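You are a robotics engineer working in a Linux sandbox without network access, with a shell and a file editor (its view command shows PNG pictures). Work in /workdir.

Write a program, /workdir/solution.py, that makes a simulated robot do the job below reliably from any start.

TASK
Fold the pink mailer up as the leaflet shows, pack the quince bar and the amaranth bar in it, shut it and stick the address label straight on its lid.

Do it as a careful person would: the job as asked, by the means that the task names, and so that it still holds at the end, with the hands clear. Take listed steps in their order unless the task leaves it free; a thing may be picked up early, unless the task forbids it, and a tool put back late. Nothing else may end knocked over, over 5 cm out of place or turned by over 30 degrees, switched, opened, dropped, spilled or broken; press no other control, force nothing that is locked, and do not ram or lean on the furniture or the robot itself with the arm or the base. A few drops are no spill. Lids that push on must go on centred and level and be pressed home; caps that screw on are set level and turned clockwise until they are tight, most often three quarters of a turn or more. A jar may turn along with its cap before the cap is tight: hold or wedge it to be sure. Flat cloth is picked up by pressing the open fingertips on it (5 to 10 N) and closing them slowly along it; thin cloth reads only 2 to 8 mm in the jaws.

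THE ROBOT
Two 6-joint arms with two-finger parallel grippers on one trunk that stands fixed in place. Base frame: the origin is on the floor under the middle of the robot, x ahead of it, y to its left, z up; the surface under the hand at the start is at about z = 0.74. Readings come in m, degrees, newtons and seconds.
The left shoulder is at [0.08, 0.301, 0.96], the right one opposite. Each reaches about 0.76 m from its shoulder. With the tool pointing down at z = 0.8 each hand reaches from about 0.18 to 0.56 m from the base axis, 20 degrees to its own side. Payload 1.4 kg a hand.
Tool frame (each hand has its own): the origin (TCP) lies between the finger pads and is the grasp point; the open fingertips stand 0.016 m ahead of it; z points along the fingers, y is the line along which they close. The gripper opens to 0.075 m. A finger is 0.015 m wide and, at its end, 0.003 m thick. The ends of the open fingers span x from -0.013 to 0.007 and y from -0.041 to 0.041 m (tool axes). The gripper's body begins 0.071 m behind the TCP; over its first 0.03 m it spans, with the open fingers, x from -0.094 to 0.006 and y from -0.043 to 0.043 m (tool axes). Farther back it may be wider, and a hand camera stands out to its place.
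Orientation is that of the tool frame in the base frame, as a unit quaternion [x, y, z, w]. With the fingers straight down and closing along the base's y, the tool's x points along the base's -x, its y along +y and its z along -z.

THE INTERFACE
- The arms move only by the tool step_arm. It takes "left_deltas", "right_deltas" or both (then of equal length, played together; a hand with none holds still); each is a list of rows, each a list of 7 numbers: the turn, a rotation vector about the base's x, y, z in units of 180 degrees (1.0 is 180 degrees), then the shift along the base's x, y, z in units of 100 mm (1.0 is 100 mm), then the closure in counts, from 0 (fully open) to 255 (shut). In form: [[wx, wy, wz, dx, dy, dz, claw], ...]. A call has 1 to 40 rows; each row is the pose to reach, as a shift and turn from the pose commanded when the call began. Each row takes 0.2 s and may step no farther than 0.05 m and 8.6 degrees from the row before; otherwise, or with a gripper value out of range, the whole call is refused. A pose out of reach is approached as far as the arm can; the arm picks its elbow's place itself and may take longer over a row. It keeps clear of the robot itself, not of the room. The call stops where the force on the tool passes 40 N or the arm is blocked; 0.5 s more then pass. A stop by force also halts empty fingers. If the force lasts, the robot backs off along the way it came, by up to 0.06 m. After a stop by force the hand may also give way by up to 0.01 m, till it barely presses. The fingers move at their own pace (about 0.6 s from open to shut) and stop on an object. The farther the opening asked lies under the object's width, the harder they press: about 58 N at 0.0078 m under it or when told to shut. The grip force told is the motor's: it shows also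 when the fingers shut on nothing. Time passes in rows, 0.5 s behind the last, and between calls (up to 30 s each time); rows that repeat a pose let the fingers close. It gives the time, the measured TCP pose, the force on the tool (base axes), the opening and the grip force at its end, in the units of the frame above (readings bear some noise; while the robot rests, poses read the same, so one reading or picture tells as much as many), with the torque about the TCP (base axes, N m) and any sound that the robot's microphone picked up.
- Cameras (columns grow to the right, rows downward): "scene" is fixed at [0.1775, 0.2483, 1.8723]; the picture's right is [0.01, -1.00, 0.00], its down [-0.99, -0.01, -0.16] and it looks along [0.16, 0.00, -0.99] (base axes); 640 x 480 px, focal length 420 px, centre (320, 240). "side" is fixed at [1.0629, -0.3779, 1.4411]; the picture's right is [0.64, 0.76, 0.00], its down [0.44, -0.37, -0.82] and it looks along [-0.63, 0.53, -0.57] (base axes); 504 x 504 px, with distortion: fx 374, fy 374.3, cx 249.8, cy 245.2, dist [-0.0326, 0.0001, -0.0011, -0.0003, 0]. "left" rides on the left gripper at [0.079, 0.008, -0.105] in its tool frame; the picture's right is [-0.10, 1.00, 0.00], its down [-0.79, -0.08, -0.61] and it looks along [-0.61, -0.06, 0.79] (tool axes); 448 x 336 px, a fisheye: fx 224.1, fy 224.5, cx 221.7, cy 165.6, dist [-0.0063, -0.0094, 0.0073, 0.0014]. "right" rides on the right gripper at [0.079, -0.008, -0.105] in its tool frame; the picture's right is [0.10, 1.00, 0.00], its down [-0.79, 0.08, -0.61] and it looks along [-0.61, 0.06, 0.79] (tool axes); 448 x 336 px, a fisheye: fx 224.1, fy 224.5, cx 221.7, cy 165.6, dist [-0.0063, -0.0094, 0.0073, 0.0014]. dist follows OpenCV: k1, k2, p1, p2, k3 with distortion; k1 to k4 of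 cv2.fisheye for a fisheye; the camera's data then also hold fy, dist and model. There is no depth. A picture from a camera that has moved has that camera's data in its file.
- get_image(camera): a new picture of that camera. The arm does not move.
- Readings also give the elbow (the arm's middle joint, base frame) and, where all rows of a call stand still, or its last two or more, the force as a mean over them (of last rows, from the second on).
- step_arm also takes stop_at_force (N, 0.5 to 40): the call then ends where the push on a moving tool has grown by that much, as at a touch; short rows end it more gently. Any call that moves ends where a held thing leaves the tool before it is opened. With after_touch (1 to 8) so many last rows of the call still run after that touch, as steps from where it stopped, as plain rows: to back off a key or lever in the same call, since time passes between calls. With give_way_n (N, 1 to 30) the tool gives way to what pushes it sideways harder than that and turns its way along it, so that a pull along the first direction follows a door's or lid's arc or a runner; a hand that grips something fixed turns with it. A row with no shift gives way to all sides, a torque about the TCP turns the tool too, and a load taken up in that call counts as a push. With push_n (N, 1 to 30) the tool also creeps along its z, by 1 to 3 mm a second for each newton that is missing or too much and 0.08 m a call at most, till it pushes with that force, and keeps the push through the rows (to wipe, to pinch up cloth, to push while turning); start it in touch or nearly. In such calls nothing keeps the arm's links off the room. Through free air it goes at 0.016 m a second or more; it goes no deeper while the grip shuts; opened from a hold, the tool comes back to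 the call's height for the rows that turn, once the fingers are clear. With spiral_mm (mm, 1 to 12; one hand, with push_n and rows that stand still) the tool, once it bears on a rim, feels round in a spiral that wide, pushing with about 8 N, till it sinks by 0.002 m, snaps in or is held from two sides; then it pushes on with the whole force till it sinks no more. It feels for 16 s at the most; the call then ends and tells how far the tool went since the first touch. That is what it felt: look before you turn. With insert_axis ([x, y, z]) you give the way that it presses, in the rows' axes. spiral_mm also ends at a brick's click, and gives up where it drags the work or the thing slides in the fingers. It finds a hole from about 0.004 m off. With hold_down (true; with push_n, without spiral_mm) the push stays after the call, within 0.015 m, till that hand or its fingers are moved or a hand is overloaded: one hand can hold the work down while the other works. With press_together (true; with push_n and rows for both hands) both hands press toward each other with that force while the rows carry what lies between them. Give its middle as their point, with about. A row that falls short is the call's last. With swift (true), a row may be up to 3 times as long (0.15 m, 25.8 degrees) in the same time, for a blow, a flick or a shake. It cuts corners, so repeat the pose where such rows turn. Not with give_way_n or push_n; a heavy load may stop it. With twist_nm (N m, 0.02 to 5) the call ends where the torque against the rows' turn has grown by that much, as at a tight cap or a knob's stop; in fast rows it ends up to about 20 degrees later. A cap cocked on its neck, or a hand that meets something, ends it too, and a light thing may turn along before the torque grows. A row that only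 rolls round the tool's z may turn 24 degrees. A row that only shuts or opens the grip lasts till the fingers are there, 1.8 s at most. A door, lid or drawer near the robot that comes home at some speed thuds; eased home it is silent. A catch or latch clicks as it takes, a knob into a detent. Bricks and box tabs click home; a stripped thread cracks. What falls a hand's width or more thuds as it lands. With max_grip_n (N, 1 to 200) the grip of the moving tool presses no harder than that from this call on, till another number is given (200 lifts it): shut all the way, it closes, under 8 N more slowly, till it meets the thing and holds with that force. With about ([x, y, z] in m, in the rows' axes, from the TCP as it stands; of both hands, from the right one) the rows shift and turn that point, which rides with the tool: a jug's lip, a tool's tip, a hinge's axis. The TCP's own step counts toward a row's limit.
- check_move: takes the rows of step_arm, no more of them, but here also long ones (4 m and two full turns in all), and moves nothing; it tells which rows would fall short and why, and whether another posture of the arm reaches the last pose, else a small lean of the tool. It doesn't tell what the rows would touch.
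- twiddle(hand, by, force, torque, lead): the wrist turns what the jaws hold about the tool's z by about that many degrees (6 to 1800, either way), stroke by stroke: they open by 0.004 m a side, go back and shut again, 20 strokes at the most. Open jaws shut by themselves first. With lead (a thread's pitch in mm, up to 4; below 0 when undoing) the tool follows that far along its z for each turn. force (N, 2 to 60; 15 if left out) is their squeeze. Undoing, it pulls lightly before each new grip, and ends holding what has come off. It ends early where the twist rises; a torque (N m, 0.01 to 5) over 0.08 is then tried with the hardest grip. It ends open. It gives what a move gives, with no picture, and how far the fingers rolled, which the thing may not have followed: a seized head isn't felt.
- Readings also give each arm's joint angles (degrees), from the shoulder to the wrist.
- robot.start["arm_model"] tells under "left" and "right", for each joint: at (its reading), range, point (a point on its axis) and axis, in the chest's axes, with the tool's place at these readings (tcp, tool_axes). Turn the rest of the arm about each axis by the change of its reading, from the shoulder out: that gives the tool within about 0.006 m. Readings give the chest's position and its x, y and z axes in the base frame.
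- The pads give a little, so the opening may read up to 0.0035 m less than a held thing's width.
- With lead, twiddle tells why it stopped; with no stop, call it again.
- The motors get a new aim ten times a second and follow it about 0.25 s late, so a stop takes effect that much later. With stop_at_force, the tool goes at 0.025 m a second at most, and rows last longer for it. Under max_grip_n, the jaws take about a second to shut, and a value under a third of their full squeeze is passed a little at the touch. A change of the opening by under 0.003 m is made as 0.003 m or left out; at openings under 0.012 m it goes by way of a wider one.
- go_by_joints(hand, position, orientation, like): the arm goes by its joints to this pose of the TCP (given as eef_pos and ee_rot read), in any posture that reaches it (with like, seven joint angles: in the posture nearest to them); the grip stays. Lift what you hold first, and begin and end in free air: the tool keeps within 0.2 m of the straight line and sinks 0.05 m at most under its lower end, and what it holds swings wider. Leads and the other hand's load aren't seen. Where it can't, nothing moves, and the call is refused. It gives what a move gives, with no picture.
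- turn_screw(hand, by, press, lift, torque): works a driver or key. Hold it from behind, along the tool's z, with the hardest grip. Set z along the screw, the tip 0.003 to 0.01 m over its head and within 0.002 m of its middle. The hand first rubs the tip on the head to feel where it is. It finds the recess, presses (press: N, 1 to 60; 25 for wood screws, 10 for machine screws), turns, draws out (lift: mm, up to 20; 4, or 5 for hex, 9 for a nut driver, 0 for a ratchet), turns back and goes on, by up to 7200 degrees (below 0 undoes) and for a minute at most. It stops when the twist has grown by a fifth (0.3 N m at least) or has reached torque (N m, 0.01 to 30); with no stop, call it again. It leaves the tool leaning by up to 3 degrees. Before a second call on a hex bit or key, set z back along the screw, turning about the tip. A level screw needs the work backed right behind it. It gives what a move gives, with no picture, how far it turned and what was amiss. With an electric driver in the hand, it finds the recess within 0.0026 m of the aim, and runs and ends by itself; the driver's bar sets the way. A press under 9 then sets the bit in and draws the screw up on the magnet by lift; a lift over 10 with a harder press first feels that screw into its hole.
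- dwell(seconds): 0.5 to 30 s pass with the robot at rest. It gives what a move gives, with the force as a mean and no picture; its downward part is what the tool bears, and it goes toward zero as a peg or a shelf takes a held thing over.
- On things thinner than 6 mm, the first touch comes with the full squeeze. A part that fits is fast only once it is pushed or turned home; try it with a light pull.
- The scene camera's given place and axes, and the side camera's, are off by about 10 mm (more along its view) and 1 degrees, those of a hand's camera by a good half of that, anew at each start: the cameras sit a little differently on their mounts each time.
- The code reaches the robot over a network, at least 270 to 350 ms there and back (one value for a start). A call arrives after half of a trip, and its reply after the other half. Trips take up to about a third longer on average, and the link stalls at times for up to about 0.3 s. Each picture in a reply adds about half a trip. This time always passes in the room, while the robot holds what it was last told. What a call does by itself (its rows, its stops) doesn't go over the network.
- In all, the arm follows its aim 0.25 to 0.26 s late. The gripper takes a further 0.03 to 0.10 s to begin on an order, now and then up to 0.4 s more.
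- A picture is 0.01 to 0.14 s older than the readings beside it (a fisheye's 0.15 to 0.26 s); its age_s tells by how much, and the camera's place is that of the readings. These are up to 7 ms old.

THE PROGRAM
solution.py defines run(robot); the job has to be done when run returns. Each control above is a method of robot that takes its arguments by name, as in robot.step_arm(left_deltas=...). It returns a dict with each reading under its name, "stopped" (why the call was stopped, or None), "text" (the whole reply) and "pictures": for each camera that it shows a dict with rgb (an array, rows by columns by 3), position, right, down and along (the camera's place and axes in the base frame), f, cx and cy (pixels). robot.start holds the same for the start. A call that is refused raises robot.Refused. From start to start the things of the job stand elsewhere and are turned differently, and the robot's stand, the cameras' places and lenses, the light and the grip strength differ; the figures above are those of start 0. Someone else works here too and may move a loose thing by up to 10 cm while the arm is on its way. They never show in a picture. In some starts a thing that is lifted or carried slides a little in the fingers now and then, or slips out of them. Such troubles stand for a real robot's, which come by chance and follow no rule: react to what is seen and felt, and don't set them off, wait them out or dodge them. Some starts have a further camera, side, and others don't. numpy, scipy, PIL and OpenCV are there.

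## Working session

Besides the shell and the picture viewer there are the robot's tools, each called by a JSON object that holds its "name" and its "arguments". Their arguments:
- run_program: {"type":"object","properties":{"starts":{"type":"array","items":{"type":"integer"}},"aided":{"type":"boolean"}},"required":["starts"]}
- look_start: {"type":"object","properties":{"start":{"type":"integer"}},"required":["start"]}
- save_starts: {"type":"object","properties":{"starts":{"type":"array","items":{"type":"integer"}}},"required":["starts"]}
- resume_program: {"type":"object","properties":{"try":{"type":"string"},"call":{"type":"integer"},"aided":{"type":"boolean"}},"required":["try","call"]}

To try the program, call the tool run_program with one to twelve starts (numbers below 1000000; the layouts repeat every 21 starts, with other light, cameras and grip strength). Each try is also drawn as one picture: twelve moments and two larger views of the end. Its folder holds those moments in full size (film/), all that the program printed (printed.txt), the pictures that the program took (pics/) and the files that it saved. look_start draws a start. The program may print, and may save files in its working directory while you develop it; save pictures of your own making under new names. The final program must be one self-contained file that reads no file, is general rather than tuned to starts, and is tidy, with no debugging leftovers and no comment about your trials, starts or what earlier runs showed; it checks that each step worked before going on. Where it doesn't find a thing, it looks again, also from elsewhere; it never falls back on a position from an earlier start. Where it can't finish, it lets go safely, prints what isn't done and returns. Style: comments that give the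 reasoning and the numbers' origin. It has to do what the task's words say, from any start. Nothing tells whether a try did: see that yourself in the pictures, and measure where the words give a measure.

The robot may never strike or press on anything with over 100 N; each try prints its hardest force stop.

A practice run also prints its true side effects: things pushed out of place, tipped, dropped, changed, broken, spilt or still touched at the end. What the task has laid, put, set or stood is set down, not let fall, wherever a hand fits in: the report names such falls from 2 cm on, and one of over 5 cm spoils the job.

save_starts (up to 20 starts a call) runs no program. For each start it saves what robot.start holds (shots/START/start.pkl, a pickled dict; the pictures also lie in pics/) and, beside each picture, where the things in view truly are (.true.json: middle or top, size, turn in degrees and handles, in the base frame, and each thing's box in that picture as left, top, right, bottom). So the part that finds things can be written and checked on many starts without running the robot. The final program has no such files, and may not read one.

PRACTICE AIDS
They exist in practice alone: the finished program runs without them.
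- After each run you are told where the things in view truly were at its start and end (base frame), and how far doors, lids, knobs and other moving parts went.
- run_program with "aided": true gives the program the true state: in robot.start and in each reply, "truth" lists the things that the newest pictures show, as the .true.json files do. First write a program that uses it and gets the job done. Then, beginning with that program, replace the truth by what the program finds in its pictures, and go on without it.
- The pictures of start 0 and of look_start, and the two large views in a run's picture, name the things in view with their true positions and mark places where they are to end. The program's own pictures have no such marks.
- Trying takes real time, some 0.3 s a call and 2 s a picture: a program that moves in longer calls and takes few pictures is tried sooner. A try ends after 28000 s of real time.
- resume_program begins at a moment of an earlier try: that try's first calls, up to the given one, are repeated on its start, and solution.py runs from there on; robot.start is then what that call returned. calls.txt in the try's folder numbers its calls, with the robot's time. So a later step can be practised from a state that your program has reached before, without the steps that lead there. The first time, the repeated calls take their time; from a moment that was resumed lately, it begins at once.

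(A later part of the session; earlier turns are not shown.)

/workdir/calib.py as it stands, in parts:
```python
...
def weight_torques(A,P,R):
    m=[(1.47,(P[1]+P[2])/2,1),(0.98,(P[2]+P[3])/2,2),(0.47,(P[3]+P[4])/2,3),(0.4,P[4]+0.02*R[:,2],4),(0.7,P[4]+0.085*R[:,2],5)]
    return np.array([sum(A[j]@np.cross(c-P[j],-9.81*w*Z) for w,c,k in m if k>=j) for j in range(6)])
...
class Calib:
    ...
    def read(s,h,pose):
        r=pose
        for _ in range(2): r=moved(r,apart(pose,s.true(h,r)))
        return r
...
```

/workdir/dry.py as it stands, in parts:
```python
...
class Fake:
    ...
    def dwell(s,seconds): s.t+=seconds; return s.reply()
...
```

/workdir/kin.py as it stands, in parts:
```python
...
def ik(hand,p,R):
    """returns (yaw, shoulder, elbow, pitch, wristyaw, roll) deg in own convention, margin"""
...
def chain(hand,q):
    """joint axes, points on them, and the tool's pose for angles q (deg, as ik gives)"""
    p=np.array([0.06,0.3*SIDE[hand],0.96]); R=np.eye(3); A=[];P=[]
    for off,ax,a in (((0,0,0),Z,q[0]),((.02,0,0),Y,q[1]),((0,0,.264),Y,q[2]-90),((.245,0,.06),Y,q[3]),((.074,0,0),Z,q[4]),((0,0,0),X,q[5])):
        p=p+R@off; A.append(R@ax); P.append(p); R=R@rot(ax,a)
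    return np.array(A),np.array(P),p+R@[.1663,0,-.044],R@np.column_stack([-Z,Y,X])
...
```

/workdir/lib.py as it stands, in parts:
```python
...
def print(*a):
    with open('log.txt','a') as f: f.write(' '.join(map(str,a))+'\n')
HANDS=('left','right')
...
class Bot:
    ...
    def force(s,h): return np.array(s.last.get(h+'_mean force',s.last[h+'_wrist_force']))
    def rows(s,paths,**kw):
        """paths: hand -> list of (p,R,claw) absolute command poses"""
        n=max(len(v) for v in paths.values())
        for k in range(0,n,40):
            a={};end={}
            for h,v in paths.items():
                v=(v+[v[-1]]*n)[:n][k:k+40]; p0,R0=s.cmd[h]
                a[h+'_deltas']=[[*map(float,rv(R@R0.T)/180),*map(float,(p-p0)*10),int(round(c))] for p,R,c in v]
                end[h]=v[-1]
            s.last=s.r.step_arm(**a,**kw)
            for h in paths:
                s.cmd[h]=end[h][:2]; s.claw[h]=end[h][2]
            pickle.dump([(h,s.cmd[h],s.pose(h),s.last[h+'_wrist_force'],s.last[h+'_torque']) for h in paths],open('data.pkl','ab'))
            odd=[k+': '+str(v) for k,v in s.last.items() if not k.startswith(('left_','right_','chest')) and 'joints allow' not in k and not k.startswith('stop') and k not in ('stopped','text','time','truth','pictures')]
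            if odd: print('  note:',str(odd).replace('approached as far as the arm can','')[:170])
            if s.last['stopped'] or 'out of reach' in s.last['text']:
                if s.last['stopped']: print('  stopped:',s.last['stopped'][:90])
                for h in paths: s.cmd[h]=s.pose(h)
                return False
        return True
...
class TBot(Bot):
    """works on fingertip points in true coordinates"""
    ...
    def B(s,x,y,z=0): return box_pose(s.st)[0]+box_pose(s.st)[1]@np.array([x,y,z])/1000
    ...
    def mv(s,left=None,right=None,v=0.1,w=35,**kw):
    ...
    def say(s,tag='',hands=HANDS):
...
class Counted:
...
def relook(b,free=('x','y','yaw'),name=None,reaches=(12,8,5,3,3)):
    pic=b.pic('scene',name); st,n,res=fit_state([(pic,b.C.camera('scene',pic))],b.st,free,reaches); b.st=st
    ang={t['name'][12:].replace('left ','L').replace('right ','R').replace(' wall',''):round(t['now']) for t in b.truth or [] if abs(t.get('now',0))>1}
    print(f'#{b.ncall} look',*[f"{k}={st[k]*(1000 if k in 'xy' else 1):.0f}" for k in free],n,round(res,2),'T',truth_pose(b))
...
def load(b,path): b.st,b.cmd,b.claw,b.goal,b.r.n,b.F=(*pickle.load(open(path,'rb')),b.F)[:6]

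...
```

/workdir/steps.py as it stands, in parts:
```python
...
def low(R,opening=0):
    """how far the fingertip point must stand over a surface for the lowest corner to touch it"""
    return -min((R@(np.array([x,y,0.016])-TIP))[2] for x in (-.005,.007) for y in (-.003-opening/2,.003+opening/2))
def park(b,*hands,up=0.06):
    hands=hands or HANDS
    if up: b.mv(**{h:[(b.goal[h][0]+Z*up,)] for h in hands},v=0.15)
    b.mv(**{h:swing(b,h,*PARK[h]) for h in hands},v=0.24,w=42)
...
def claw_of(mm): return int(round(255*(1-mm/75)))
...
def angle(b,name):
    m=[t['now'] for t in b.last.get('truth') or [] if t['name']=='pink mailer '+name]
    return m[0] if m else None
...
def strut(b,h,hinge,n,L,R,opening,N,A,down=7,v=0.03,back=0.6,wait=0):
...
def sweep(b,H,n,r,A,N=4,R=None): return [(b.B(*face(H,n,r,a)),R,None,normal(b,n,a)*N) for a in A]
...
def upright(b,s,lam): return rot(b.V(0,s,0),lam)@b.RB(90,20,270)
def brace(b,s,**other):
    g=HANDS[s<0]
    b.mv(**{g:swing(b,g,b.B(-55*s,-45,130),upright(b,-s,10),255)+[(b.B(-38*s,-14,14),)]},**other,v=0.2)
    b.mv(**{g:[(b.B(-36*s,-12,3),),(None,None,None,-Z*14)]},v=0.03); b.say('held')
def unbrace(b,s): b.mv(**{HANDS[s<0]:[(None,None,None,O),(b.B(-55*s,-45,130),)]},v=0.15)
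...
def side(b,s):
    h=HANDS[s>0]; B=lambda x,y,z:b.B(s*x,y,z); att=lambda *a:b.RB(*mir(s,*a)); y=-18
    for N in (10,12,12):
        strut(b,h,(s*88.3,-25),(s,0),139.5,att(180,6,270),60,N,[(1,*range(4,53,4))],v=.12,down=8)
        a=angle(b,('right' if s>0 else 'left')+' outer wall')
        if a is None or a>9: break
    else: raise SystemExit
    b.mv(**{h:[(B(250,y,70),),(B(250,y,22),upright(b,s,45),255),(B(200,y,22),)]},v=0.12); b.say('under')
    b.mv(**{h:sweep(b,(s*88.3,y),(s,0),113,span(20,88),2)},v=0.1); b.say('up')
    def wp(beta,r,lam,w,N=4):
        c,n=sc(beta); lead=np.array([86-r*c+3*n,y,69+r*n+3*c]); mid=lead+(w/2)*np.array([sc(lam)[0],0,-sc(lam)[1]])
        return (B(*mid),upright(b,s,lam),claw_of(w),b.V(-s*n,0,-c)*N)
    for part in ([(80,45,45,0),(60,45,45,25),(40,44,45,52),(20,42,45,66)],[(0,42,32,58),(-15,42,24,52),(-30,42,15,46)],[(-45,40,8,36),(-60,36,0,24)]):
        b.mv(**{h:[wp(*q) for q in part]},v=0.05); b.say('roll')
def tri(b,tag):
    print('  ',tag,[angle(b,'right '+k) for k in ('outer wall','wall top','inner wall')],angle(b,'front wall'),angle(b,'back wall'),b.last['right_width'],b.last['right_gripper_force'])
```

View /workdir/tmp/m.png

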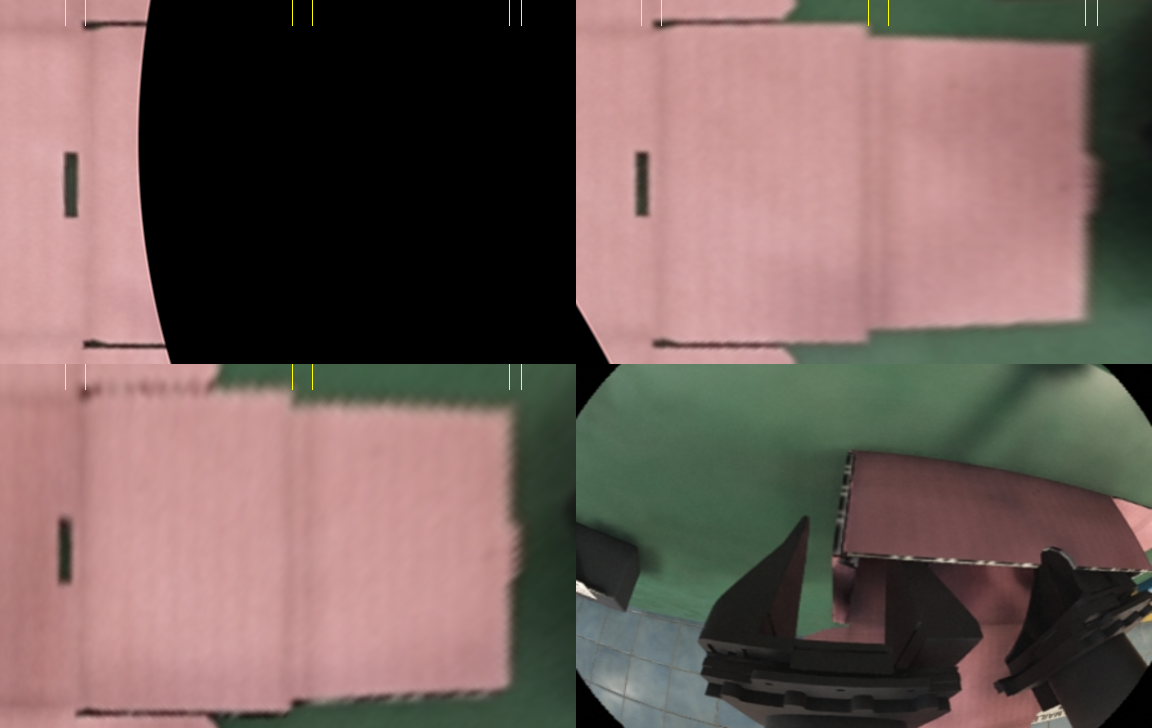

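```bash
cd /workdir; cat > solution.py <<'E'
import sys; sys.path.insert(0,'/workdir')
from steps import *
def run(robot):
    b=TBot(Counted(robot),'/workdir/cal_2.pkl'); B=b.B; s=1
    load(b,'/workdir/runs/036_start2/107.state'); b.st['y']-=0.001; y=-16
    b.mv(right=[(B(79,y,38),None,claw_of(32),O),(B(79,y,26),)],v=0.03); b.say('low'); tri(b,'low')
    b.mv(right=[(B(84,y,26),None,255),(None,),(None,),(None,)],v=0.02,max_grip_n=15); b.say('sq'); tri(b,'sq')
    b.last=b.r.dwell(seconds=1); b.say('w'); tri(b,'w')
    for z,D in ((24,8),(20,14),(16,18)):
        b.mv(right=[(B(84,y,z),None,None,-Z*D)],v=0.01); b.say('drag'); tri(b,D); print(b.force('right'))
    b.mv(right=[(B(84,y,22),None,claw_of(24),O)],v=0.02); b.say('off'); tri(b,'off'); print(b.last['text'][-300:])
E
```

```text
(no output)
```

{"name": "resume_program", "arguments": {"try": "036_start2", "call": 107, "aided": true}}

```text
start 2: the program ran to its end; ended at 332 s after 7 calls; force stops 0; side effects: dulces box is still touched; picture: runs/038_start2/film.png
truly, at the start (base frame, m): pink mailer middle [0.375, -0.019, 0.741], turned -68.0 degrees; quince bar middle [0.354, 0.323, 0.75], turned 17.0 degrees; pink mailer inside top [0.378, -0.018, 0.743], turned -68.0 degrees; amaranth bar middle [0.543, 0.259, 0.749], turned -116.0 degrees; address label middle [0.458, -0.297, 0.815], turned -123.0 degrees; pink mailer front wall middle [0.296, -0.051, 0.741], turned to 0.0 degrees (shut 90.0, open 0.0); pink mailer right front ear middle [0.337, -0.15, 0.741], turned to -0.0 degrees (shut 90.0, open 0.0); pink mailer left inner wall middle [0.301, 0.163, 0.741], turned to -0.0 degrees (shut 90.0, open 0.0); pink mailer left wall top middle [0.315, 0.129, 0.741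], turned to -0.0 degrees (shut 90.0, open 0.0); pink mailer right outer wall middle [0.421, -0.133, 0.741], turned to -0.0 degrees (shut 90.0, open 0.0); pink mailer left outer wall middle [0.329, 0.094, 0.741], turned to -0.0 degrees (shut 90.0, open 0.0); pink mailer right wall top middle [0.435, -0.167, 0.741], turned to -0.0 degrees (shut 90.0, open 0.0); pink mailer left back ear middle [0.412, 0.112, 0.741], turned to 0.0 degrees (shut 90.0, open 0.0); pink mailer left front ear middle [0.256, 0.049, 0.741], turned to -0.0 degrees (shut 90.0, open 0.0); pink mailer right inner wall middle [0.448, -0.201, 0.741], turned to -0.0 degrees (shut 90.0, open 0.0); pink mailer right back ear middle [0.493, -0.088, 0.741], turned to 0.0 degrees (shut 90.0, open 0.0)
truly, at the end (base frame, m): pink mailer middle [0.391, 0.066, 0.741], turned -90.0 degrees; quince bar middle [0.356, 0.467, 0.75], turned 0.0 degrees; pink mailer inside top [0.395, 0.066, 0.743], turned -90.0 degrees; amaranth bar middle [0.49, 0.466, 0.749], turned -180.0 degrees; address label middle [0.458, -0.297, 0.815], turned -123.0 degrees; pink mailer right front ear middle [0.361, -0.019, 0.775], turned to 89.4 degrees (shut 90.0, open 0.0); pink mailer right outer wall middle [0.392, -0.022, 0.776], turned to 89.7 degrees (shut 90.0, open 0.0); pink mailer right inner wall middle [0.392, -0.015, 0.778], turned to 100.7 degrees (shut 90.0, open 0.0); pink mailer right wall top middle [0.392, -0.019, 0.81], turned to 78.6 degrees (shut 90.0, open 0.0); pink mailer left front ear middle [0.361, 0.15, 0.775], turned to 94.2 degrees (shut 90.0, open 0.0); pink mailer front wall middle [0.338, 0.066, 0.775], turned to 87.6 degrees (shut 90.0, open 0.0); pink mailer left back ear middle [0.424, 0.155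, 0.777], turned to 80.6 degrees (shut 90.0, open 0.0); pink mailer back wall middle [0.447, 0.067, 0.775], turned to 82.6 degrees (shut 90.0, open 0.0); pink mailer left outer wall middle [0.391, 0.189, 0.742], turned to 0.1 degrees (shut 90.0, open 0.0); pink mailer right lid wing middle [0.459, -0.035, 0.858], turned to 0.4 degrees (shut 90.0, open 0.0); pink mailer left wall top middle [0.391, 0.226, 0.742], turned to 0.0 degrees (shut 90.0, open 0.0)
truly, parts that move: pink mailer front wall turns from 90 (shut) to 0 (open) degrees: 0 at the start, 0 to 87.7 on the way, 87.6 at the end; pink mailer right front ear turns from 90 (shut) to 0 (open) degrees: -0 at the start, -0 to 89.6 on the way, 89.4 at the end; pink mailer left inner wall turns from 90 (shut) to 0 (open) degrees: -0 at the start, -0 to -0 on the way, -0 at the end; pink mailer left wall top turns from 90 (shut) to 0 (open) degrees: -0 at the start, -0 to -0 on the way, 0 at the end; pink mailer right outer wall turns from 90 (shut) to 0 (open) degrees: -0 at the start, -0 to 89.8 on the way, 89.7 at the end; pink mailer left outer wall turns from 90 (shut) to 0 (open) degrees: -0 at the start, -0 to 0.1 on the way, 0.1 at the end; pink mailer right wall top turns from 90 (shut) to 0 (open) degrees: -0 at the start, -0 to 88.8 on the way, 78.6 at the end; pink mailer left back ear turns from 90 (shut) to 0 (open) degrees: 0 at the start, 0 to 80.6 on the way, 80.6 at the end
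```

```bash
cd /workdir; cat $(ls -d runs/* | tail -1)/log.txt
```

```text
#108 low l -36,-17,2 e1,-5,-1 r 77,-15,30 Rfear=90 Rinner=68 Router=89 Rwall top=87 Lfear=94 front=88 Lbear=81 back=83 box off 0,5 yaw -0 tilt 0
   low [88.8, 86.9, 67.8] 87.7 82.6 0.0319 0.5
#109 sq l -36,-17,2 e1,-5,-1 r 81,-14,27 Rinner=89 Rwall top=80 box off 0,5 yaw -0 tilt 0
   sq [89.1, 80.2, 88.6] 87.7 82.6 0.0178 8.6
#110 w l -36,-17,2 e1,-5,-1 r 81,-15,27 Rinner=92 Rwall top=78 box off 0,5 yaw -0 tilt 0
   w [89.5, 77.5, 92.4] 87.7 82.6 0.0167 11.6
#111 drag l -36,-17,2 e1,-5,-1 r 82,-16,26 box off 0,5 yaw -0 tilt 0
   8 [89.2, 76.9, 93.8] 87.7 82.6 0.0164 8.7
[ 0.1  0.7 14. ]
#112 drag l -36,-17,2 e1,-5,-1 r 84,-17,18 Rinner=101 Rwall top=72 box off 0,5 yaw -0 tilt 0
   14 [89.5, 72.4, 101.2] 87.7 82.6 0.0151 10.0
[-0.8  0.2 15.2]
#113 drag l -36,-17,2 e1,-5,-1 r 88,-19,12 Rinner=106 box off 1,5 yaw -0 tilt 0
   18 [89.8, 74.3, 105.9] 87.6 82.6 0.009 17.5
[ 0.4  2.7 18.5]
#114 off l -36,-17,2 e1,-5,-1 r 87,-17,23 Rinner=101 Rwall top=79 box off 1,5 yaw -0 tilt 0
   off [89.7, 78.6, 100.7] 87.6 82.6 0.0241 0.0
1
right_gripper_force: 0.0
right_joint angles: [43.2, 37.0, 0.0, 102.8, 25.1, 102.1, 44.3]
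right_elbow: [0.19, -0.177, 1.171]
right joints allow a turn about the tool's z of: [70.0, -10.0]
chest position: [-0.0004, -0.0001, 0.96]
chest axes: [[1.0, 0.0, 0.0003], [0.0, 1.0, 0.0], [-0.0003, 0.0, 1.0]]
```

```bash
cd /workdir; cat > solution.py <<'E'
import sys; sys.path.insert(0,'/workdir')
from steps import *
def run(robot):
    b=TBot(Counted(robot),'/workdir/cal_2.pkl'); B=b.B; s=1
    load(b,'/workdir/runs/038_start2/114.state'); y=-16
    b.mv(right=[(B(86,y,90),),(B(75,y,95),upright(b,s,55),255),(B(65,y,76),)],v=0.08); b.say('over'); tri(b,'over')
    for D in (6,12,20,28):
        b.mv(right=[(B(65,y,66),None,None,-Z*D)],v=0.02); b.say('press'); tri(b,D); print(b.force('right'),[l for l in b.last['text'].split('\n') if not l.startswith(('left','right','chest','time'))])
    b.mv(right=[(B(65,y,70),None,None,O),(B(75,y,100),)],v=0.05); b.say('off'); tri(b,'off')
    b.last=b.r.dwell(seconds=20); tri(b,'later')
E
```

```text
(no output)
```

{"name": "resume_program", "arguments": {"try": "038_start2", "call": 114, "aided": true}}

```text
start 2: the program ran to its end; ended at 366 s after 7 calls; force stops 0; side effects: dulces box is still touched; dulces box flap is still touched; picture: runs/039_start2/film.png
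truly, at the start (base frame, m): pink mailer middle [0.375, -0.019, 0.741], turned -68.0 degrees; quince bar middle [0.354, 0.323, 0.75], turned 17.0 degrees; pink mailer inside top [0.378, -0.018, 0.743], turned -68.0 degrees; amaranth bar middle [0.543, 0.259, 0.749], turned -116.0 degrees; address label middle [0.458, -0.297, 0.815], turned -123.0 degrees; pink mailer front wall middle [0.296, -0.051, 0.741], turned to 0.0 degrees (shut 90.0, open 0.0); pink mailer right front ear middle [0.337, -0.15, 0.741], turned to -0.0 degrees (shut 90.0, open 0.0); pink mailer left inner wall middle [0.301, 0.163, 0.741], turned to -0.0 degrees (shut 90.0, open 0.0); pink mailer left wall top middle [0.315, 0.129, 0.741], turned to -0.0 degrees (shut 90.0, open 0.0); pink mailer right outer wall middle [0.421, -0.133, 0.741], turned to -0.0 degrees (shut 90.0, open 0.0); pink mailer left outer wall middle [0.329, 0.094, 0.741], turned to -0.0 degrees (shut 90.0, open 0.0); pink mailer right wall top middle [0.435, -0.167, 0.741], turned to -0.0 degrees (shut 90.0, open 0.0); pink mailer left back ear middle [0.412, 0.112, 0.741], turned to 0.0 degrees (shut 90.0, open 0.0); pink mailer left front ear middle [0.256, 0.049, 0.741], turned to -0.0 degrees (shut 90.0, open 0.0); pink mailer right inner wall middle [0.448, -0.201, 0.741], turned to -0.0 degrees (shut 90.0, open 0.0); pink mailer right back ear middle [0.493, -0.088, 0.741], turned to 0.0 degrees (shut 90.0, open 0.0)
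truly, at the end (base frame, m): pink mailer middle [0.391, 0.066, 0.741], turned -90.0 degrees; quince bar middle [0.356, 0.467, 0.75], turned 0.0 degrees; pink mailer inside top [0.395, 0.066, 0.743], turned -90.0 degrees; amaranth bar middle [0.49, 0.466, 0.749], turned -180.0 degrees; address label middle [0.458, -0.297, 0.815], turned -123.0 degrees; pink mailer right wall top middle [0.392, -0.019, 0.809], turned to 92.1 degrees (shut 90.0, open 0.0); pink mailer left front ear middle [0.362, 0.149, 0.775], turned to 94.1 degrees (shut 90.0, open 0.0); pink mailer front wall middle [0.339, 0.066, 0.775], turned to 88.6 degrees (shut 90.0, open 0.0); pink mailer left back ear middle [0.421, 0.155, 0.775], turned to 80.5 degrees (shut 90.0, open 0.0); pink mailer right front ear middle [0.362, -0.019, 0.775], turned to 89.4 degrees (shut 90.0, open 0.0); pink mailer right outer wall middle [0.392, -0.022, 0.776], turned to 89.6 degrees (shut 90.0, open 0.0); pink mailer right inner wall middle [0.392, -0.015, 0.776], turned to 87.3 degrees (shut 90.0, open 0.0); pink mailer right lid wing middle [0.447, -0.036, 0.859], turned to 0.4 degrees (shut 90.0, open 0.0); pink mailer back wall middle [0.444, 0.066, 0.776], turned to 88.4 degrees (shut 90.0, open 0.0); pink mailer left outer wall middle [0.391, 0.189, 0.742], turned to 0.1 degrees (shut 90.0, open 0.0); pink mailer lid middle [0.447, 0.066, 0.859], turned to -1.3 degrees (shut 90.0, open 0.0)
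truly, parts that move: pink mailer front wall turns from 90 (shut) to 0 (open) degrees: 0 at the start, 0 to 88.6 on the way, 88.6 at the end; pink mailer right front ear turns from 90 (shut) to 0 (open) degrees: -0 at the start, -0 to 90.1 on the way, 89.4 at the end; pink mailer left inner wall turns from 90 (shut) to 0 (open) degrees: -0 at the start, -0 to -0 on the way, -0 at the end; pink mailer left wall top turns from 90 (shut) to 0 (open) degrees: -0 at the start, -0 to -0 on the way, 0 at the end; pink mailer right outer wall turns from 90 (shut) to 0 (open) degrees: -0 at the start, -0 to 90.4 on the way, 89.6 at the end; pink mailer left outer wall turns from 90 (shut) to 0 (open) degrees: -0 at the start, -0 to 0.1 on the way, 0.1 at the end; pink mailer right wall top turns from 90 (shut) to 0 (open) degrees: -0 at the start, -0 to 92.1 on the way, 92.1 at the end; pink mailer left back ear turns from 90 (shut) to 0 (open) degrees: 0 at the start, 0 to 80.6 on the way, 80.5 at the end
```

```bash
cd /workdir; cat $(ls -d runs/* | tail -1)/log.txt
```

```text
#115 over l -36,-17,2 e1,-5,-1 r 68,-18,78 Rwall top=79 Lfear=94 Rfear=89 Rinner=101 front=88 Router=90 Lbear=81 back=83 box off 1,5 yaw -0 tilt 0
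   over [89.7, 78.6, 100.7] 87.6 82.6 0.0 24.5
  note: ['heard: click']
#116 press l -36,-17,2 e1,-5,-1 r 68,-18,69 Rwall top=84 Rinner=95 heard:click box off 1,5 yaw -0 tilt 0
   6 [90.4, 84.2, 95.1] 87.7 82.7 0.0 24.2
[-1.  -3.9 13.4] ['heard: click']
#117 press l -36,-17,2 e1,-5,-1 r 69,-20,66 Rwall top=88 Rinner=92 box off 1,5 yaw -0 tilt 0
   12 [90.4, 87.9, 91.5] 87.8 83.0 0.0 24.6
[-1.  -3.3 12.3] []
#118 press l -36,-17,2 e1,-5,-1 r 71,-23,62 e6,-7,-4 box off 1,5 yaw -0 tilt 0
   20 [90.4, 89.7, 89.6] 88.2 83.3 0.0 23.8
[ 2.9  0.3 22.4] []
#119 press l -36,-17,2 e1,-5,-1 r 73,-24,57 e8,-8,-9 Rwall top=91 Rinner=88 box off 1,5 yaw -0 tilt 0
   28 [90.1, 91.2, 88.2] 88.5 83.6 0.0 23.7
[ 6.   4.1 25. ] []
#120 off l -36,-17,2 e1,-5,-1 r 78,-15,101 back=88 box off 1,5 yaw -0 tilt 0
   off [89.6, 92.1, 87.3] 88.5 88.4 0.0 24.0
   later [89.6, 92.1, 87.3] 88.6 88.4 0.0 24.3
```

```bash
cd /workdir
python - <<'E'
s=open('steps.py').read()
s=s.replace("def tri(b,tag):",'''    seat(b,s)
def seat(b,s):
    h=HANDS[s>0]; B=lambda x,y,z:b.B(s*x,y,z); y=-16; b.heard=''
    for grip in (19,24,29):
        b.mv(**{h:[(B(81,y,34),upright(b,s,0),claw_of(26),O)]},v=0.05)
        b.mv(**{h:[(B(83,y,32),None,255),(None,),(None,),(None,)]},v=0.03,max_grip_n=12); tri(b,'sq',s)
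        b.mv(**{h:[(B(84,y,30),None,None,-Z*14),(B(84,y,17),None,None,-Z*21),(None,),(None,)]},v=0.008,max_grip_n=grip); b.say('drag'); tri(b,grip,s); w=b.last[h+'_width']
        b.mv(**{h:[(B(84,y,22),None,claw_of(26),O)]},v=0.05,max_grip_n=200); tri(b,'open',s)
        if w>0.0115: continue
        b.mv(**{h:[(B(85,y,90),),(B(75,y,95),upright(b,s,55),255),(B(65,y,76),)]},v=0.1)
        b.mv(**{h:[(B(64,y,66),None,None,-Z*20)]},v=0.02); b.say('press'); tri(b,'press',s)
        b.mv(**{h:[(B(65,y,70),None,None,O),(B(75,y,100),)]},v=0.05); b.say('off'); tri(b,'off',s)
        if 'click' in b.heard: return
        b.mv(**{h:[(B(80,y,95),upright(b,s,0),claw_of(50)),(B(76,y,50),)]},v=0.1)
    raise SystemExit
def tri(b,tag,s=1):''').replace("angle(b,'right '+k)","angle(b,HANDS[s>0]+' '+k)").replace("b.last['right_width'],b.last['right_gripper_force']","b.last[HANDS[s>0]+'_width'],b.last[HANDS[s>0]+'_gripper_force']")
open('steps.py','w').write(s)
s=open('lib.py').read()
s=s.replace("            odd=[","            s.heard=getattr(s,'heard','')+str(s.last.get('heard',''))\n            odd=[").replace("'truth','pictures')]","'truth','pictures','heard')]")
open('lib.py','w').write(s)
E
cat > solution.py <<'E'
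import sys; sys.path.insert(0,'/workdir')
from steps import *
POSE=('x','y','yaw','front','back','lid')
def shut(st,S): st.update({'outer'+S:90,'top'+S:90,'inner'+S:90,'fear'+S:90,'bear'+S:90,'front':89,'back':89})
def run(robot):
    b=TBot(Counted(robot),'/workdir/cal_2.pkl'); B=b.B
    load(b,'/workdir/runs/039_start2/120.state'); shut(b.st,'R'); b.st['y']-=.001
    b.mv(right=[(B(130,-45,130),)]); unbrace(b,1); b.mv(left=[(B(-200,-40,130),)],v=0.15); brace(b,-1)
    side(b,-1); shut(b.st,'L'); b.mv(left=[(B(-130,-45,130),)]); unbrace(b,-1); park(b,up=0.03); relook(b,POSE,'S2'); b.say('S2')
E
python dry.py | cut -c1-200 | grep -v None
```

```text
(no output)
```

{"name": "resume_program", "arguments": {"try": "039_start2", "call": 120, "aided": true}}

```text
start 2: the program ran to its end; ended at 444 s after 39 calls; force stops 1, the hardest at 41 N; side effects: dulces box is still touched; picture: runs/040_start2/film.png
truly, at the start (base frame, m): pink mailer middle [0.375, -0.019, 0.741], turned -68.0 degrees; quince bar middle [0.354, 0.323, 0.75], turned 17.0 degrees; pink mailer inside top [0.378, -0.018, 0.743], turned -68.0 degrees; amaranth bar middle [0.543, 0.259, 0.749], turned -116.0 degrees; address label middle [0.458, -0.297, 0.815], turned -123.0 degrees; pink mailer front wall middle [0.296, -0.051, 0.741], turned to 0.0 degrees (shut 90.0, open 0.0); pink mailer right front ear middle [0.337, -0.15, 0.741], turned to -0.0 degrees (shut 90.0, open 0.0); pink mailer left inner wall middle [0.301, 0.163, 0.741], turned to -0.0 degrees (shut 90.0, open 0.0); pink mailer left wall top middle [0.315, 0.129, 0.741], turned to -0.0 degrees (shut 90.0, open 0.0); pink mailer right outer wall middle [0.421, -0.133, 0.741], turned to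 -0.0 degrees (shut 90.0, open 0.0); pink mailer left outer wall middle [0.329, 0.094, 0.741], turned to -0.0 degrees (shut 90.0, open 0.0); pink mailer right wall top middle [0.435, -0.167, 0.741], turned to -0.0 degrees (shut 90.0, open 0.0); pink mailer left back ear middle [0.412, 0.112, 0.741], turned to 0.0 degrees (shut 90.0, open 0.0); pink mailer left front ear middle [0.256, 0.049, 0.741], turned to -0.0 degrees (shut 90.0, open 0.0); pink mailer right inner wall middle [0.448, -0.201, 0.741], turned to -0.0 degrees (shut 90.0, open 0.0); pink mailer right back ear middle [0.493, -0.088, 0.741], turned to 0.0 degrees (shut 90.0, open 0.0)
truly, at the end (base frame, m): pink mailer middle [0.393, 0.066, 0.741], turned -90.0 degrees; quince bar middle [0.356, 0.467, 0.75], turned 0.0 degrees; pink mailer inside top [0.397, 0.066, 0.743], turned -90.0 degrees; amaranth bar middle [0.49, 0.466, 0.749], turned -180.0 degrees; address label middle [0.458, -0.297, 0.815], turned -123.0 degrees; pink mailer left front ear middle [0.365, 0.15, 0.774], turned to 94.2 degrees (shut 90.0, open 0.0); pink mailer right inner wall middle [0.392, -0.015, 0.776], turned to 89.8 degrees (shut 90.0, open 0.0); pink mailer right front ear middle [0.364, -0.019, 0.774], turned to 89.5 degrees (shut 90.0, open 0.0); pink mailer right outer wall middle [0.392, -0.022, 0.776], turned to 89.6 degrees (shut 90.0, open 0.0); pink mailer front wall middle [0.342, 0.067, 0.775], turned to 91.1 degrees (shut 90.0, open 0.0); pink mailer right back ear middle [0.422, -0.019, 0.775], turned to 89.4 degrees (shut 90.0, open 0.0); pink mailer left back ear middle [0.423, 0.155, 0.775], turned to 80.4 degrees (shut 90.0, open 0.0); pink mailer right wall top middle [0.392, -0.019, 0.81], turned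 to 89.5 degrees (shut 90.0, open 0.0); pink mailer left outer wall middle [0.394, 0.189, 0.743], turned to 2.3 degrees (shut 90.0, open 0.0); pink mailer back wall middle [0.445, 0.066, 0.776], turned to 88.7 degrees (shut 90.0, open 0.0); pink mailer left wall top middle [0.394, 0.226, 0.745], turned to 5.6 degrees (shut 90.0, open 0.0)
truly, parts that move: pink mailer front wall turns from 90 (shut) to 0 (open) degrees: 0 at the start, 0 to 91.2 on the way, 91.1 at the end; pink mailer right front ear turns from 90 (shut) to 0 (open) degrees: -0 at the start, -0 to 90.1 on the way, 89.5 at the end; pink mailer left inner wall turns from 90 (shut) to 0 (open) degrees: -0 at the start, -0 to 1.9 on the way, 1.9 at the end; pink mailer left wall top turns from 90 (shut) to 0 (open) degrees: -0 at the start, -0 to 5.6 on the way, 5.6 at the end; pink mailer right outer wall turns from 90 (shut) to 0 (open) degrees: -0 at the start, -0 to 90.4 on the way, 89.6 at the end; pink mailer left outer wall turns from 90 (shut) to 0 (open) degrees: -0 at the start, -0 to 2.3 on the way, 2.3 at the end; pink mailer right wall top turns from 90 (shut) to 0 (open) degrees: -0 at the start, -0 to 92.1 on the way, 89.5 at the end; pink mailer left back ear turns from 90 (shut) to 0 (open) degrees: 0 at the start, 0 to 80.6 on the way, 80.4 at the end
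```

```bash
cd /workdir; cat $(ls -d runs/* | tail -1)/log.txt
```

```text
#125 held l -198,-42,129 r 42,-14,3 e6,-2,0 Rinner=87 Rfear=89 Router=90 front=89 Rbear=89 Rwall top=92 back=88 Lfear=94 Lbear=80 box off 0,5 yaw -0 tilt 0
#128 edge l -196,-24,2 r 37,-15,4 box off 0,5 yaw -0 tilt 0
#129 arc l -130,-20,108 e15,5,-5 r 37,-14,4 box off 0,6 yaw -1 tilt 0
#130 off l -178,-25,111 r 41,-14,3 e5,-2,0 Lwall top=6 box off 0,6 yaw -1 tilt 0
#131 under l -200,-19,22 r 41,-14,3 e5,-2,0 box off 0,6 yaw -1 tilt 0
#132 up l -92,-20,116 e5,-2,2 r 41,-14,3 e5,-2,0 box off 0,6 yaw -1 tilt 0
#133 roll l -71,-24,59 e0,-6,-4 r 41,-14,3 e5,-2,0 box off 0,6 yaw -1 tilt 0
#134 roll l -79,-27,38 e-9,-9,-6 r 41,-14,3 e5,-2,0 box off 0,6 yaw -1 tilt 0
#135 roll l -90,-27,36 e-12,-9,-3 r 41,-14,3 e5,-2,0 box off 0,6 yaw -1 tilt 0
   sq [2.3, 5.5, None] 89.0 88.5 0.0027 10.1
#138 drag l -87,-21,12 e-3,-5,-5 r 41,-14,3 e5,-2,0 Lfear=90 front=91 box off 0,7 yaw -1 tilt 0
   19 [2.3, 5.5, None] 91.2 88.5 0.0027 21.4
   open [2.3, 5.5, None] 88.2 88.6 0.0256 0.1
#141 press l -68,-23,55 e-4,-7,-11 r 41,-14,3 e5,-2,0 Lfear=94 box off 0,6 yaw -0 tilt 0
   press [2.3, None, None] 91.1 88.6 0.0 43.3
#142 off l -74,-17,99 r 41,-14,3 e5,-2,0 box off 0,6 yaw -0 tilt 0
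   off [2.3, None, None] 91.0 88.6 0.0 43.4
   sq [2.3, 5.5, None] 91.1 88.6 0.0023 43.9
#146 drag l -87,-23,13 e-3,-7,-4 r 41,-14,3 e5,-2,0 Lfear=90 box off 0,7 yaw -0 tilt 0
   24 [2.3, 5.5, None] 91.2 88.6 0.0025 24.9
   open [2.3, 5.5, None] 88.2 88.7 0.0263 0.0
#149 press l -70,-22,55 e-6,-6,-11 r 41,-14,3 e5,-2,0 box off 0,7 yaw -0 tilt 0
   press [2.3, None, None] 91.1 88.7 0.0 44.2
#150 off l -75,-17,98 r 41,-14,3 e5,-2,0 box off 0,7 yaw -0 tilt 0
   off [2.3, None, None] 91.0 88.7 0.0 45.3
   sq [2.3, 5.6, None] 91.1 88.7 0.0023 49.3
  stopped: stopped in row 12 (left hand): the force on the tool passed its limit at 41 N (the reading
#154 drag l -86,-18,29 F-2,-2,16 r 38,-12,6 box off 0,7 yaw -1 tilt 0
   29 [2.3, 5.6, None] 91.2 88.7 0.0023 26.4
   open [2.3, 5.6, None] 90.9 88.7 0.0259 0.0
#157 press l -67,-30,55 e-3,-14,-11 r 38,-12,6 Lfear=100 box off 0,7 yaw -0 tilt 0
   press [2.3, None, None] 91.1 88.7 0.0 44.5
#158 off l -76,-23,94 e-1,-7,-6 r 38,-12,6 Rwall top=90 Lfear=94 box off 0,7 yaw -0 tilt 0
   off [2.3, None, None] 91.1 88.7 0.0 45.4
```

```bash
cd /workdir; python - <<'E'
s=open('steps.py').read()
a=s.index("    for N in (10,12,12):"); b=s.index("    b.mv(**{h:sweep(b,(s*88.3,y)")
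s=s[:a]+'''    strut(b,h,(s*88.3,-25),(s,0),139.5,att(180,6,270),60,10,[(1,*range(4,41,4))],v=.12,down=8)
    R=upright(b,s,48); z0=low(R)*1000
    b.mv(**{h:[(B(250,y,70),),(B(250,y,22),R,255),(B(245,y,z0+5),)]},v=0.12)
    b.mv(**{h:[(B(240,y,z0),None,None,-Z*5),(B(216,y,z0),),(B(201,y,22),None,None,O)]},v=0.04); b.say('under')
'''+s[b:]
s=s.replace("tri(b,'sq',s)\n","tri(b,'sq',s)\n        if b.last[h+'_width']<0.006: raise SystemExit\n")
open('steps.py','w').write(s)
E
python dry.py | cut -c1-200 | grep -v None
```

```text
(no output)
```

{"name": "resume_program", "arguments": {"try": "039_start2", "call": 120, "aided": true}}

```text
start 2: the program ran to its end; ended at 420 s after 32 calls; force stops 2, the hardest at 42 N; side effects: none; picture: runs/041_start2/film.png
truly, at the start (base frame, m): pink mailer middle [0.375, -0.019, 0.741], turned -68.0 degrees; quince bar middle [0.354, 0.323, 0.75], turned 17.0 degrees; pink mailer inside top [0.378, -0.018, 0.743], turned -68.0 degrees; amaranth bar middle [0.543, 0.259, 0.749], turned -116.0 degrees; address label middle [0.458, -0.297, 0.815], turned -123.0 degrees; pink mailer front wall middle [0.296, -0.051, 0.741], turned to 0.0 degrees (shut 90.0, open 0.0); pink mailer right front ear middle [0.337, -0.15, 0.741], turned to -0.0 degrees (shut 90.0, open 0.0); pink mailer left inner wall middle [0.301, 0.163, 0.741], turned to -0.0 degrees (shut 90.0, open 0.0); pink mailer left wall top middle [0.315, 0.129, 0.741], turned to -0.0 degrees (shut 90.0, open 0.0); pink mailer right outer wall middle [0.421, -0.133, 0.741], turned to -0.0 degrees (shut 90.0, open 0.0); pink mailer left outer wall middle [0.329, 0.094, 0.741], turned to -0.0 degrees (shut 90.0, open 0.0); pink mailer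 right wall top middle [0.435, -0.167, 0.741], turned to -0.0 degrees (shut 90.0, open 0.0); pink mailer left back ear middle [0.412, 0.112, 0.741], turned to 0.0 degrees (shut 90.0, open 0.0); pink mailer left front ear middle [0.256, 0.049, 0.741], turned to -0.0 degrees (shut 90.0, open 0.0); pink mailer right inner wall middle [0.448, -0.201, 0.741], turned to -0.0 degrees (shut 90.0, open 0.0); pink mailer right back ear middle [0.493, -0.088, 0.741], turned to 0.0 degrees (shut 90.0, open 0.0)
truly, at the end (base frame, m): pink mailer middle [0.4, 0.066, 0.741], turned -83.0 degrees; quince bar middle [0.356, 0.467, 0.75], turned 0.0 degrees; pink mailer inside top [0.404, 0.067, 0.743], turned -83.0 degrees; amaranth bar middle [0.49, 0.466, 0.749], turned -180.0 degrees; address label middle [0.458, -0.297, 0.815], turned -123.0 degrees; label feeder middle [0.494, -0.321, 0.777], turned -123.0 degrees; pink mailer left lid wing middle [0.441, 0.174, 0.859], turned to -1.0 degrees (shut 90.0, open 0.0); pink mailer left wall top middle [0.389, 0.151, 0.809], turned to 94.0 degrees (shut 90.0, open 0.0); pink mailer left front ear middle [0.361, 0.147, 0.774], turned to 89.5 degrees (shut 90.0, open 0.0); pink mailer left outer wall middle [0.389, 0.154, 0.776], turned to 89.6 degrees (shut 90.0, open 0.0); pink mailer left inner wall middle [0.39, 0.147, 0.776], turned to 85.3 degrees (shut 90.0, open 0.0)
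truly, parts that move: pink mailer front wall turns from 90 (shut) to 0 (open) degrees: 0 at the start, 0 to 89.3 on the way, 89.3 at the end; pink mailer right front ear turns from 90 (shut) to 0 (open) degrees: -0 at the start, -0 to 89.4 on the way, 89.4 at the end; pink mailer left inner wall turns from 90 (shut) to 0 (open) degrees: -0 at the start, -0 to 110.9 on the way, 85.3 at the end; pink mailer left wall top turns from 90 (shut) to 0 (open) degrees: -0 at the start, -0 to 98.3 on the way, 94 at the end; pink mailer right outer wall turns from 90 (shut) to 0 (open) degrees: -0 at the start, -0 to 89.6 on the way, 89.6 at the end; pink mailer left outer wall turns from 90 (shut) to 0 (open) degrees: -0 at the start, -0 to 90.4 on the way, 89.6 at the end; pink mailer right wall top turns from 90 (shut) to 0 (open) degrees: -0 at the start, -0 to 92.1 on the way, 91.4 at the end; pink mailer left back ear turns from 90 (shut) to 0 (open) degrees: 0 at the start, 0 to 90.3 on the way, 89.4 at the end
```

```bash
cd /workdir; cat $(ls -d runs/* | tail -1)/log.txt
```

```text
#125 held l -198,-42,129 r 42,-14,3 e6,-2,0 Rinner=87 Rfear=89 Router=90 front=89 Rbear=89 Rwall top=92 back=88 Lfear=94 Lbear=80 box off 0,5 yaw -0 tilt 0
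#128 edge l -197,-24,2 r 37,-15,4 box off 0,5 yaw -0 tilt 0
#129 arc l -149,-21,89 e16,4,-4 r 37,-14,4 Lwall top=5 box off 0,6 yaw -0 tilt 0
#130 off l -198,-25,91 r 42,-14,3 e6,-2,0 box off 0,6 yaw -0 tilt 0
  stopped: stopped in row 5 (left hand): the force on the tool passed its limit at 40 N (the readings
#132 under l -238,-18,2 r 39,-11,6 box off 0,6 yaw -0 tilt 0
#133 up l -98,-20,114 r 39,-11,6 Linner=9 Lwall top=16 box off 1,7 yaw -1 tilt 0
#134 roll l -72,-22,59 r 39,-11,6 Lwall top=60 Linner=15 Louter=90 Lbear=89 box off 1,7 yaw -1 tilt 0
#135 roll l -77,-22,40 e-7,-4,-5 r 39,-11,6 Lfear=89 Lwall top=96 Linner=35 box off 1,7 yaw -1 tilt 0
#136 roll l -85,-22,35 e-7,-4,-5 r 39,-11,6 Linner=63 box off -1,7 yaw -1 tilt 0
   sq [89.3, 93.9, 69.0] 88.6 None 0.0211 10.1
  stopped: stopped in row 13 (left hand): the force on the tool passed its limit at 42 N (the reading
#139 drag l -81,-18,22 r 38,-11,7 Linner=82 Lwall top=85 box off -1,7 yaw -1 tilt 0
   19 [89.5, 84.7, 81.5] 88.7 None 0.0209 11.2
   open [89.7, 69.5, 107.0] 88.7 None 0.0261 0.0
   sq [90.1, 69.1, 110.9] 88.7 None 0.0092 8.8
#143 drag l -90,-29,9 e-6,-13,-8 r 38,-11,7 Linner=88 Lwall top=93 heard:click box off 0,8 yaw -1 tilt 0
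   24 [90.2, 92.9, 87.6] 89.1 None 0.0092 23.4
   open [89.6, 92.7, 86.6] 89.1 None 0.0263 0.0
#146 press l -68,-29,59 e-4,-13,-7 r 38,-11,7 box off -2,5 yaw 2 tilt 0
   press [90.4, 94.2, 85.2] 89.3 None 0.0 44.9
#147 off l -79,-22,95 e-4,-6,-5 r 38,-11,7 box off -2,5 yaw 2 tilt 0
   off [89.6, 94.0, 85.3] 89.3 None 0.0 45.2
#152 look x=398 y=67 yaw=-83 front=80 back=90 lid=-2 203 0.32 T ([0.4, 0.066], -83.0, 0)
#152 S2 
```

```bash
cd /workdir; ls runs | tr '\n' ' '; cat > tmp/trk.py <<'E'
import sys; sys.path.insert(0,'/workdir')
from lib import *
import builtins,glob
def loadall(f):
    out=[]
    with open(f,'rb') as g:
        while True:
            try: out.append(pickle.load(g))
            except EOFError: return out
for pat in ('runs/*start1/data.pkl','runs/00[5-9]_start2/data.pkl','runs/0[34]*_start2/data.pkl'):
  for h in HANDS:
    rows=[]
    for f in sorted(glob.glob(pat)):
        prev=None
        for rec in loadall(f):
            for r in rec:
                if r[0]!=h: continue
                qc,qm=ik(h,*r[1]),ik(h,*r[2])
                if qc is None or qm is None: prev=None; continue
                if prev is not None and r[2][0][2]>0.87 and abs(qm-qc).max()<3:
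                    A,P,p,R=chain(h,qc); rows.append((qm-qc,np.sign(qc-prev)*(abs(qc-prev)>3),weight_torques(A,P,R)))
                prev=qc
    if len(rows)<8: continue
    E,S,W=map(np.array,zip(*rows)); builtins.print(pat,h,len(rows),'mean',E.mean(0).round(2),'sd',E.std(0).round(2))
    for j in range(6):
        k=S[:,j]!=0; M=np.c_[S[k,j],W[k,j] if j in(1,2,3) else np.ones(k.sum())]; c=np.linalg.lstsq(M,E[k,j],rcond=None)[0]
        builtins.print('  ',j,c.round(3),'res',(E[k,j]-M@c).std().round(2),'W',W[:,j].mean().round(1),end=';')
    builtins.print()
E
python tmp/trk.py
```

```text
003_start1 004_start1 005_start1 006_start1 007_start2 008_start2 009_start2 010_start2 011_start2 012_start2 013_start2 014_start2 015_start2 016_start2 017_start2 018_start2 019_start2 020_start2 021_start2 022_start2 023_start2 024_start2 025_start2 026_start2 027_start2 028_start2 029_start2 030_start2 031_start2 032_start2 033_start2 034_start2 035_start2 036_start2 037_start2 038_start2 039_start2 040_start2 041_start2 runs/0[34]*_start2/data.pkl left 11 mean [ 0.11  0.2   0.06  0.2  -0.07  0.39] sd [0.28 0.4  0.32 0.76 0.37 0.88]
   0 [0.076 0.076] res 0.3 W 0.0;   1 [0.014 0.026] res 0.4 W 6.3;   2 [0.237 0.032] res 0.23 W 5.2;   3 [-1.413  7.525] res 0.35 W 0.4;   4 [ 0.016 -0.212] res 0.34 W 0.1;   5 [-0.115  0.299] res 0.5 W 0.0;
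runs/0[34]*_start2/data.pkl right 12 mean [-0.41 -0.18 -0.2   0.62  0.21 -0.09] sd [0.17 0.4  0.57 0.28 0.16 0.27]
   0 [-0.074 -0.42 ] res 0.15 W 0.0;   1 [0.43 0.02] res 0.3 W 8.2;   2 [ 0.013 -0.042] res 0.59 W 5.0;   3 [ 0.604 -0.06 ] res 0.32 W 0.4;   4 [-0.154  0.154] res 0.12 W -0.1;   5 [-0.127 -0.099] res 0.24 W -0.0;
```

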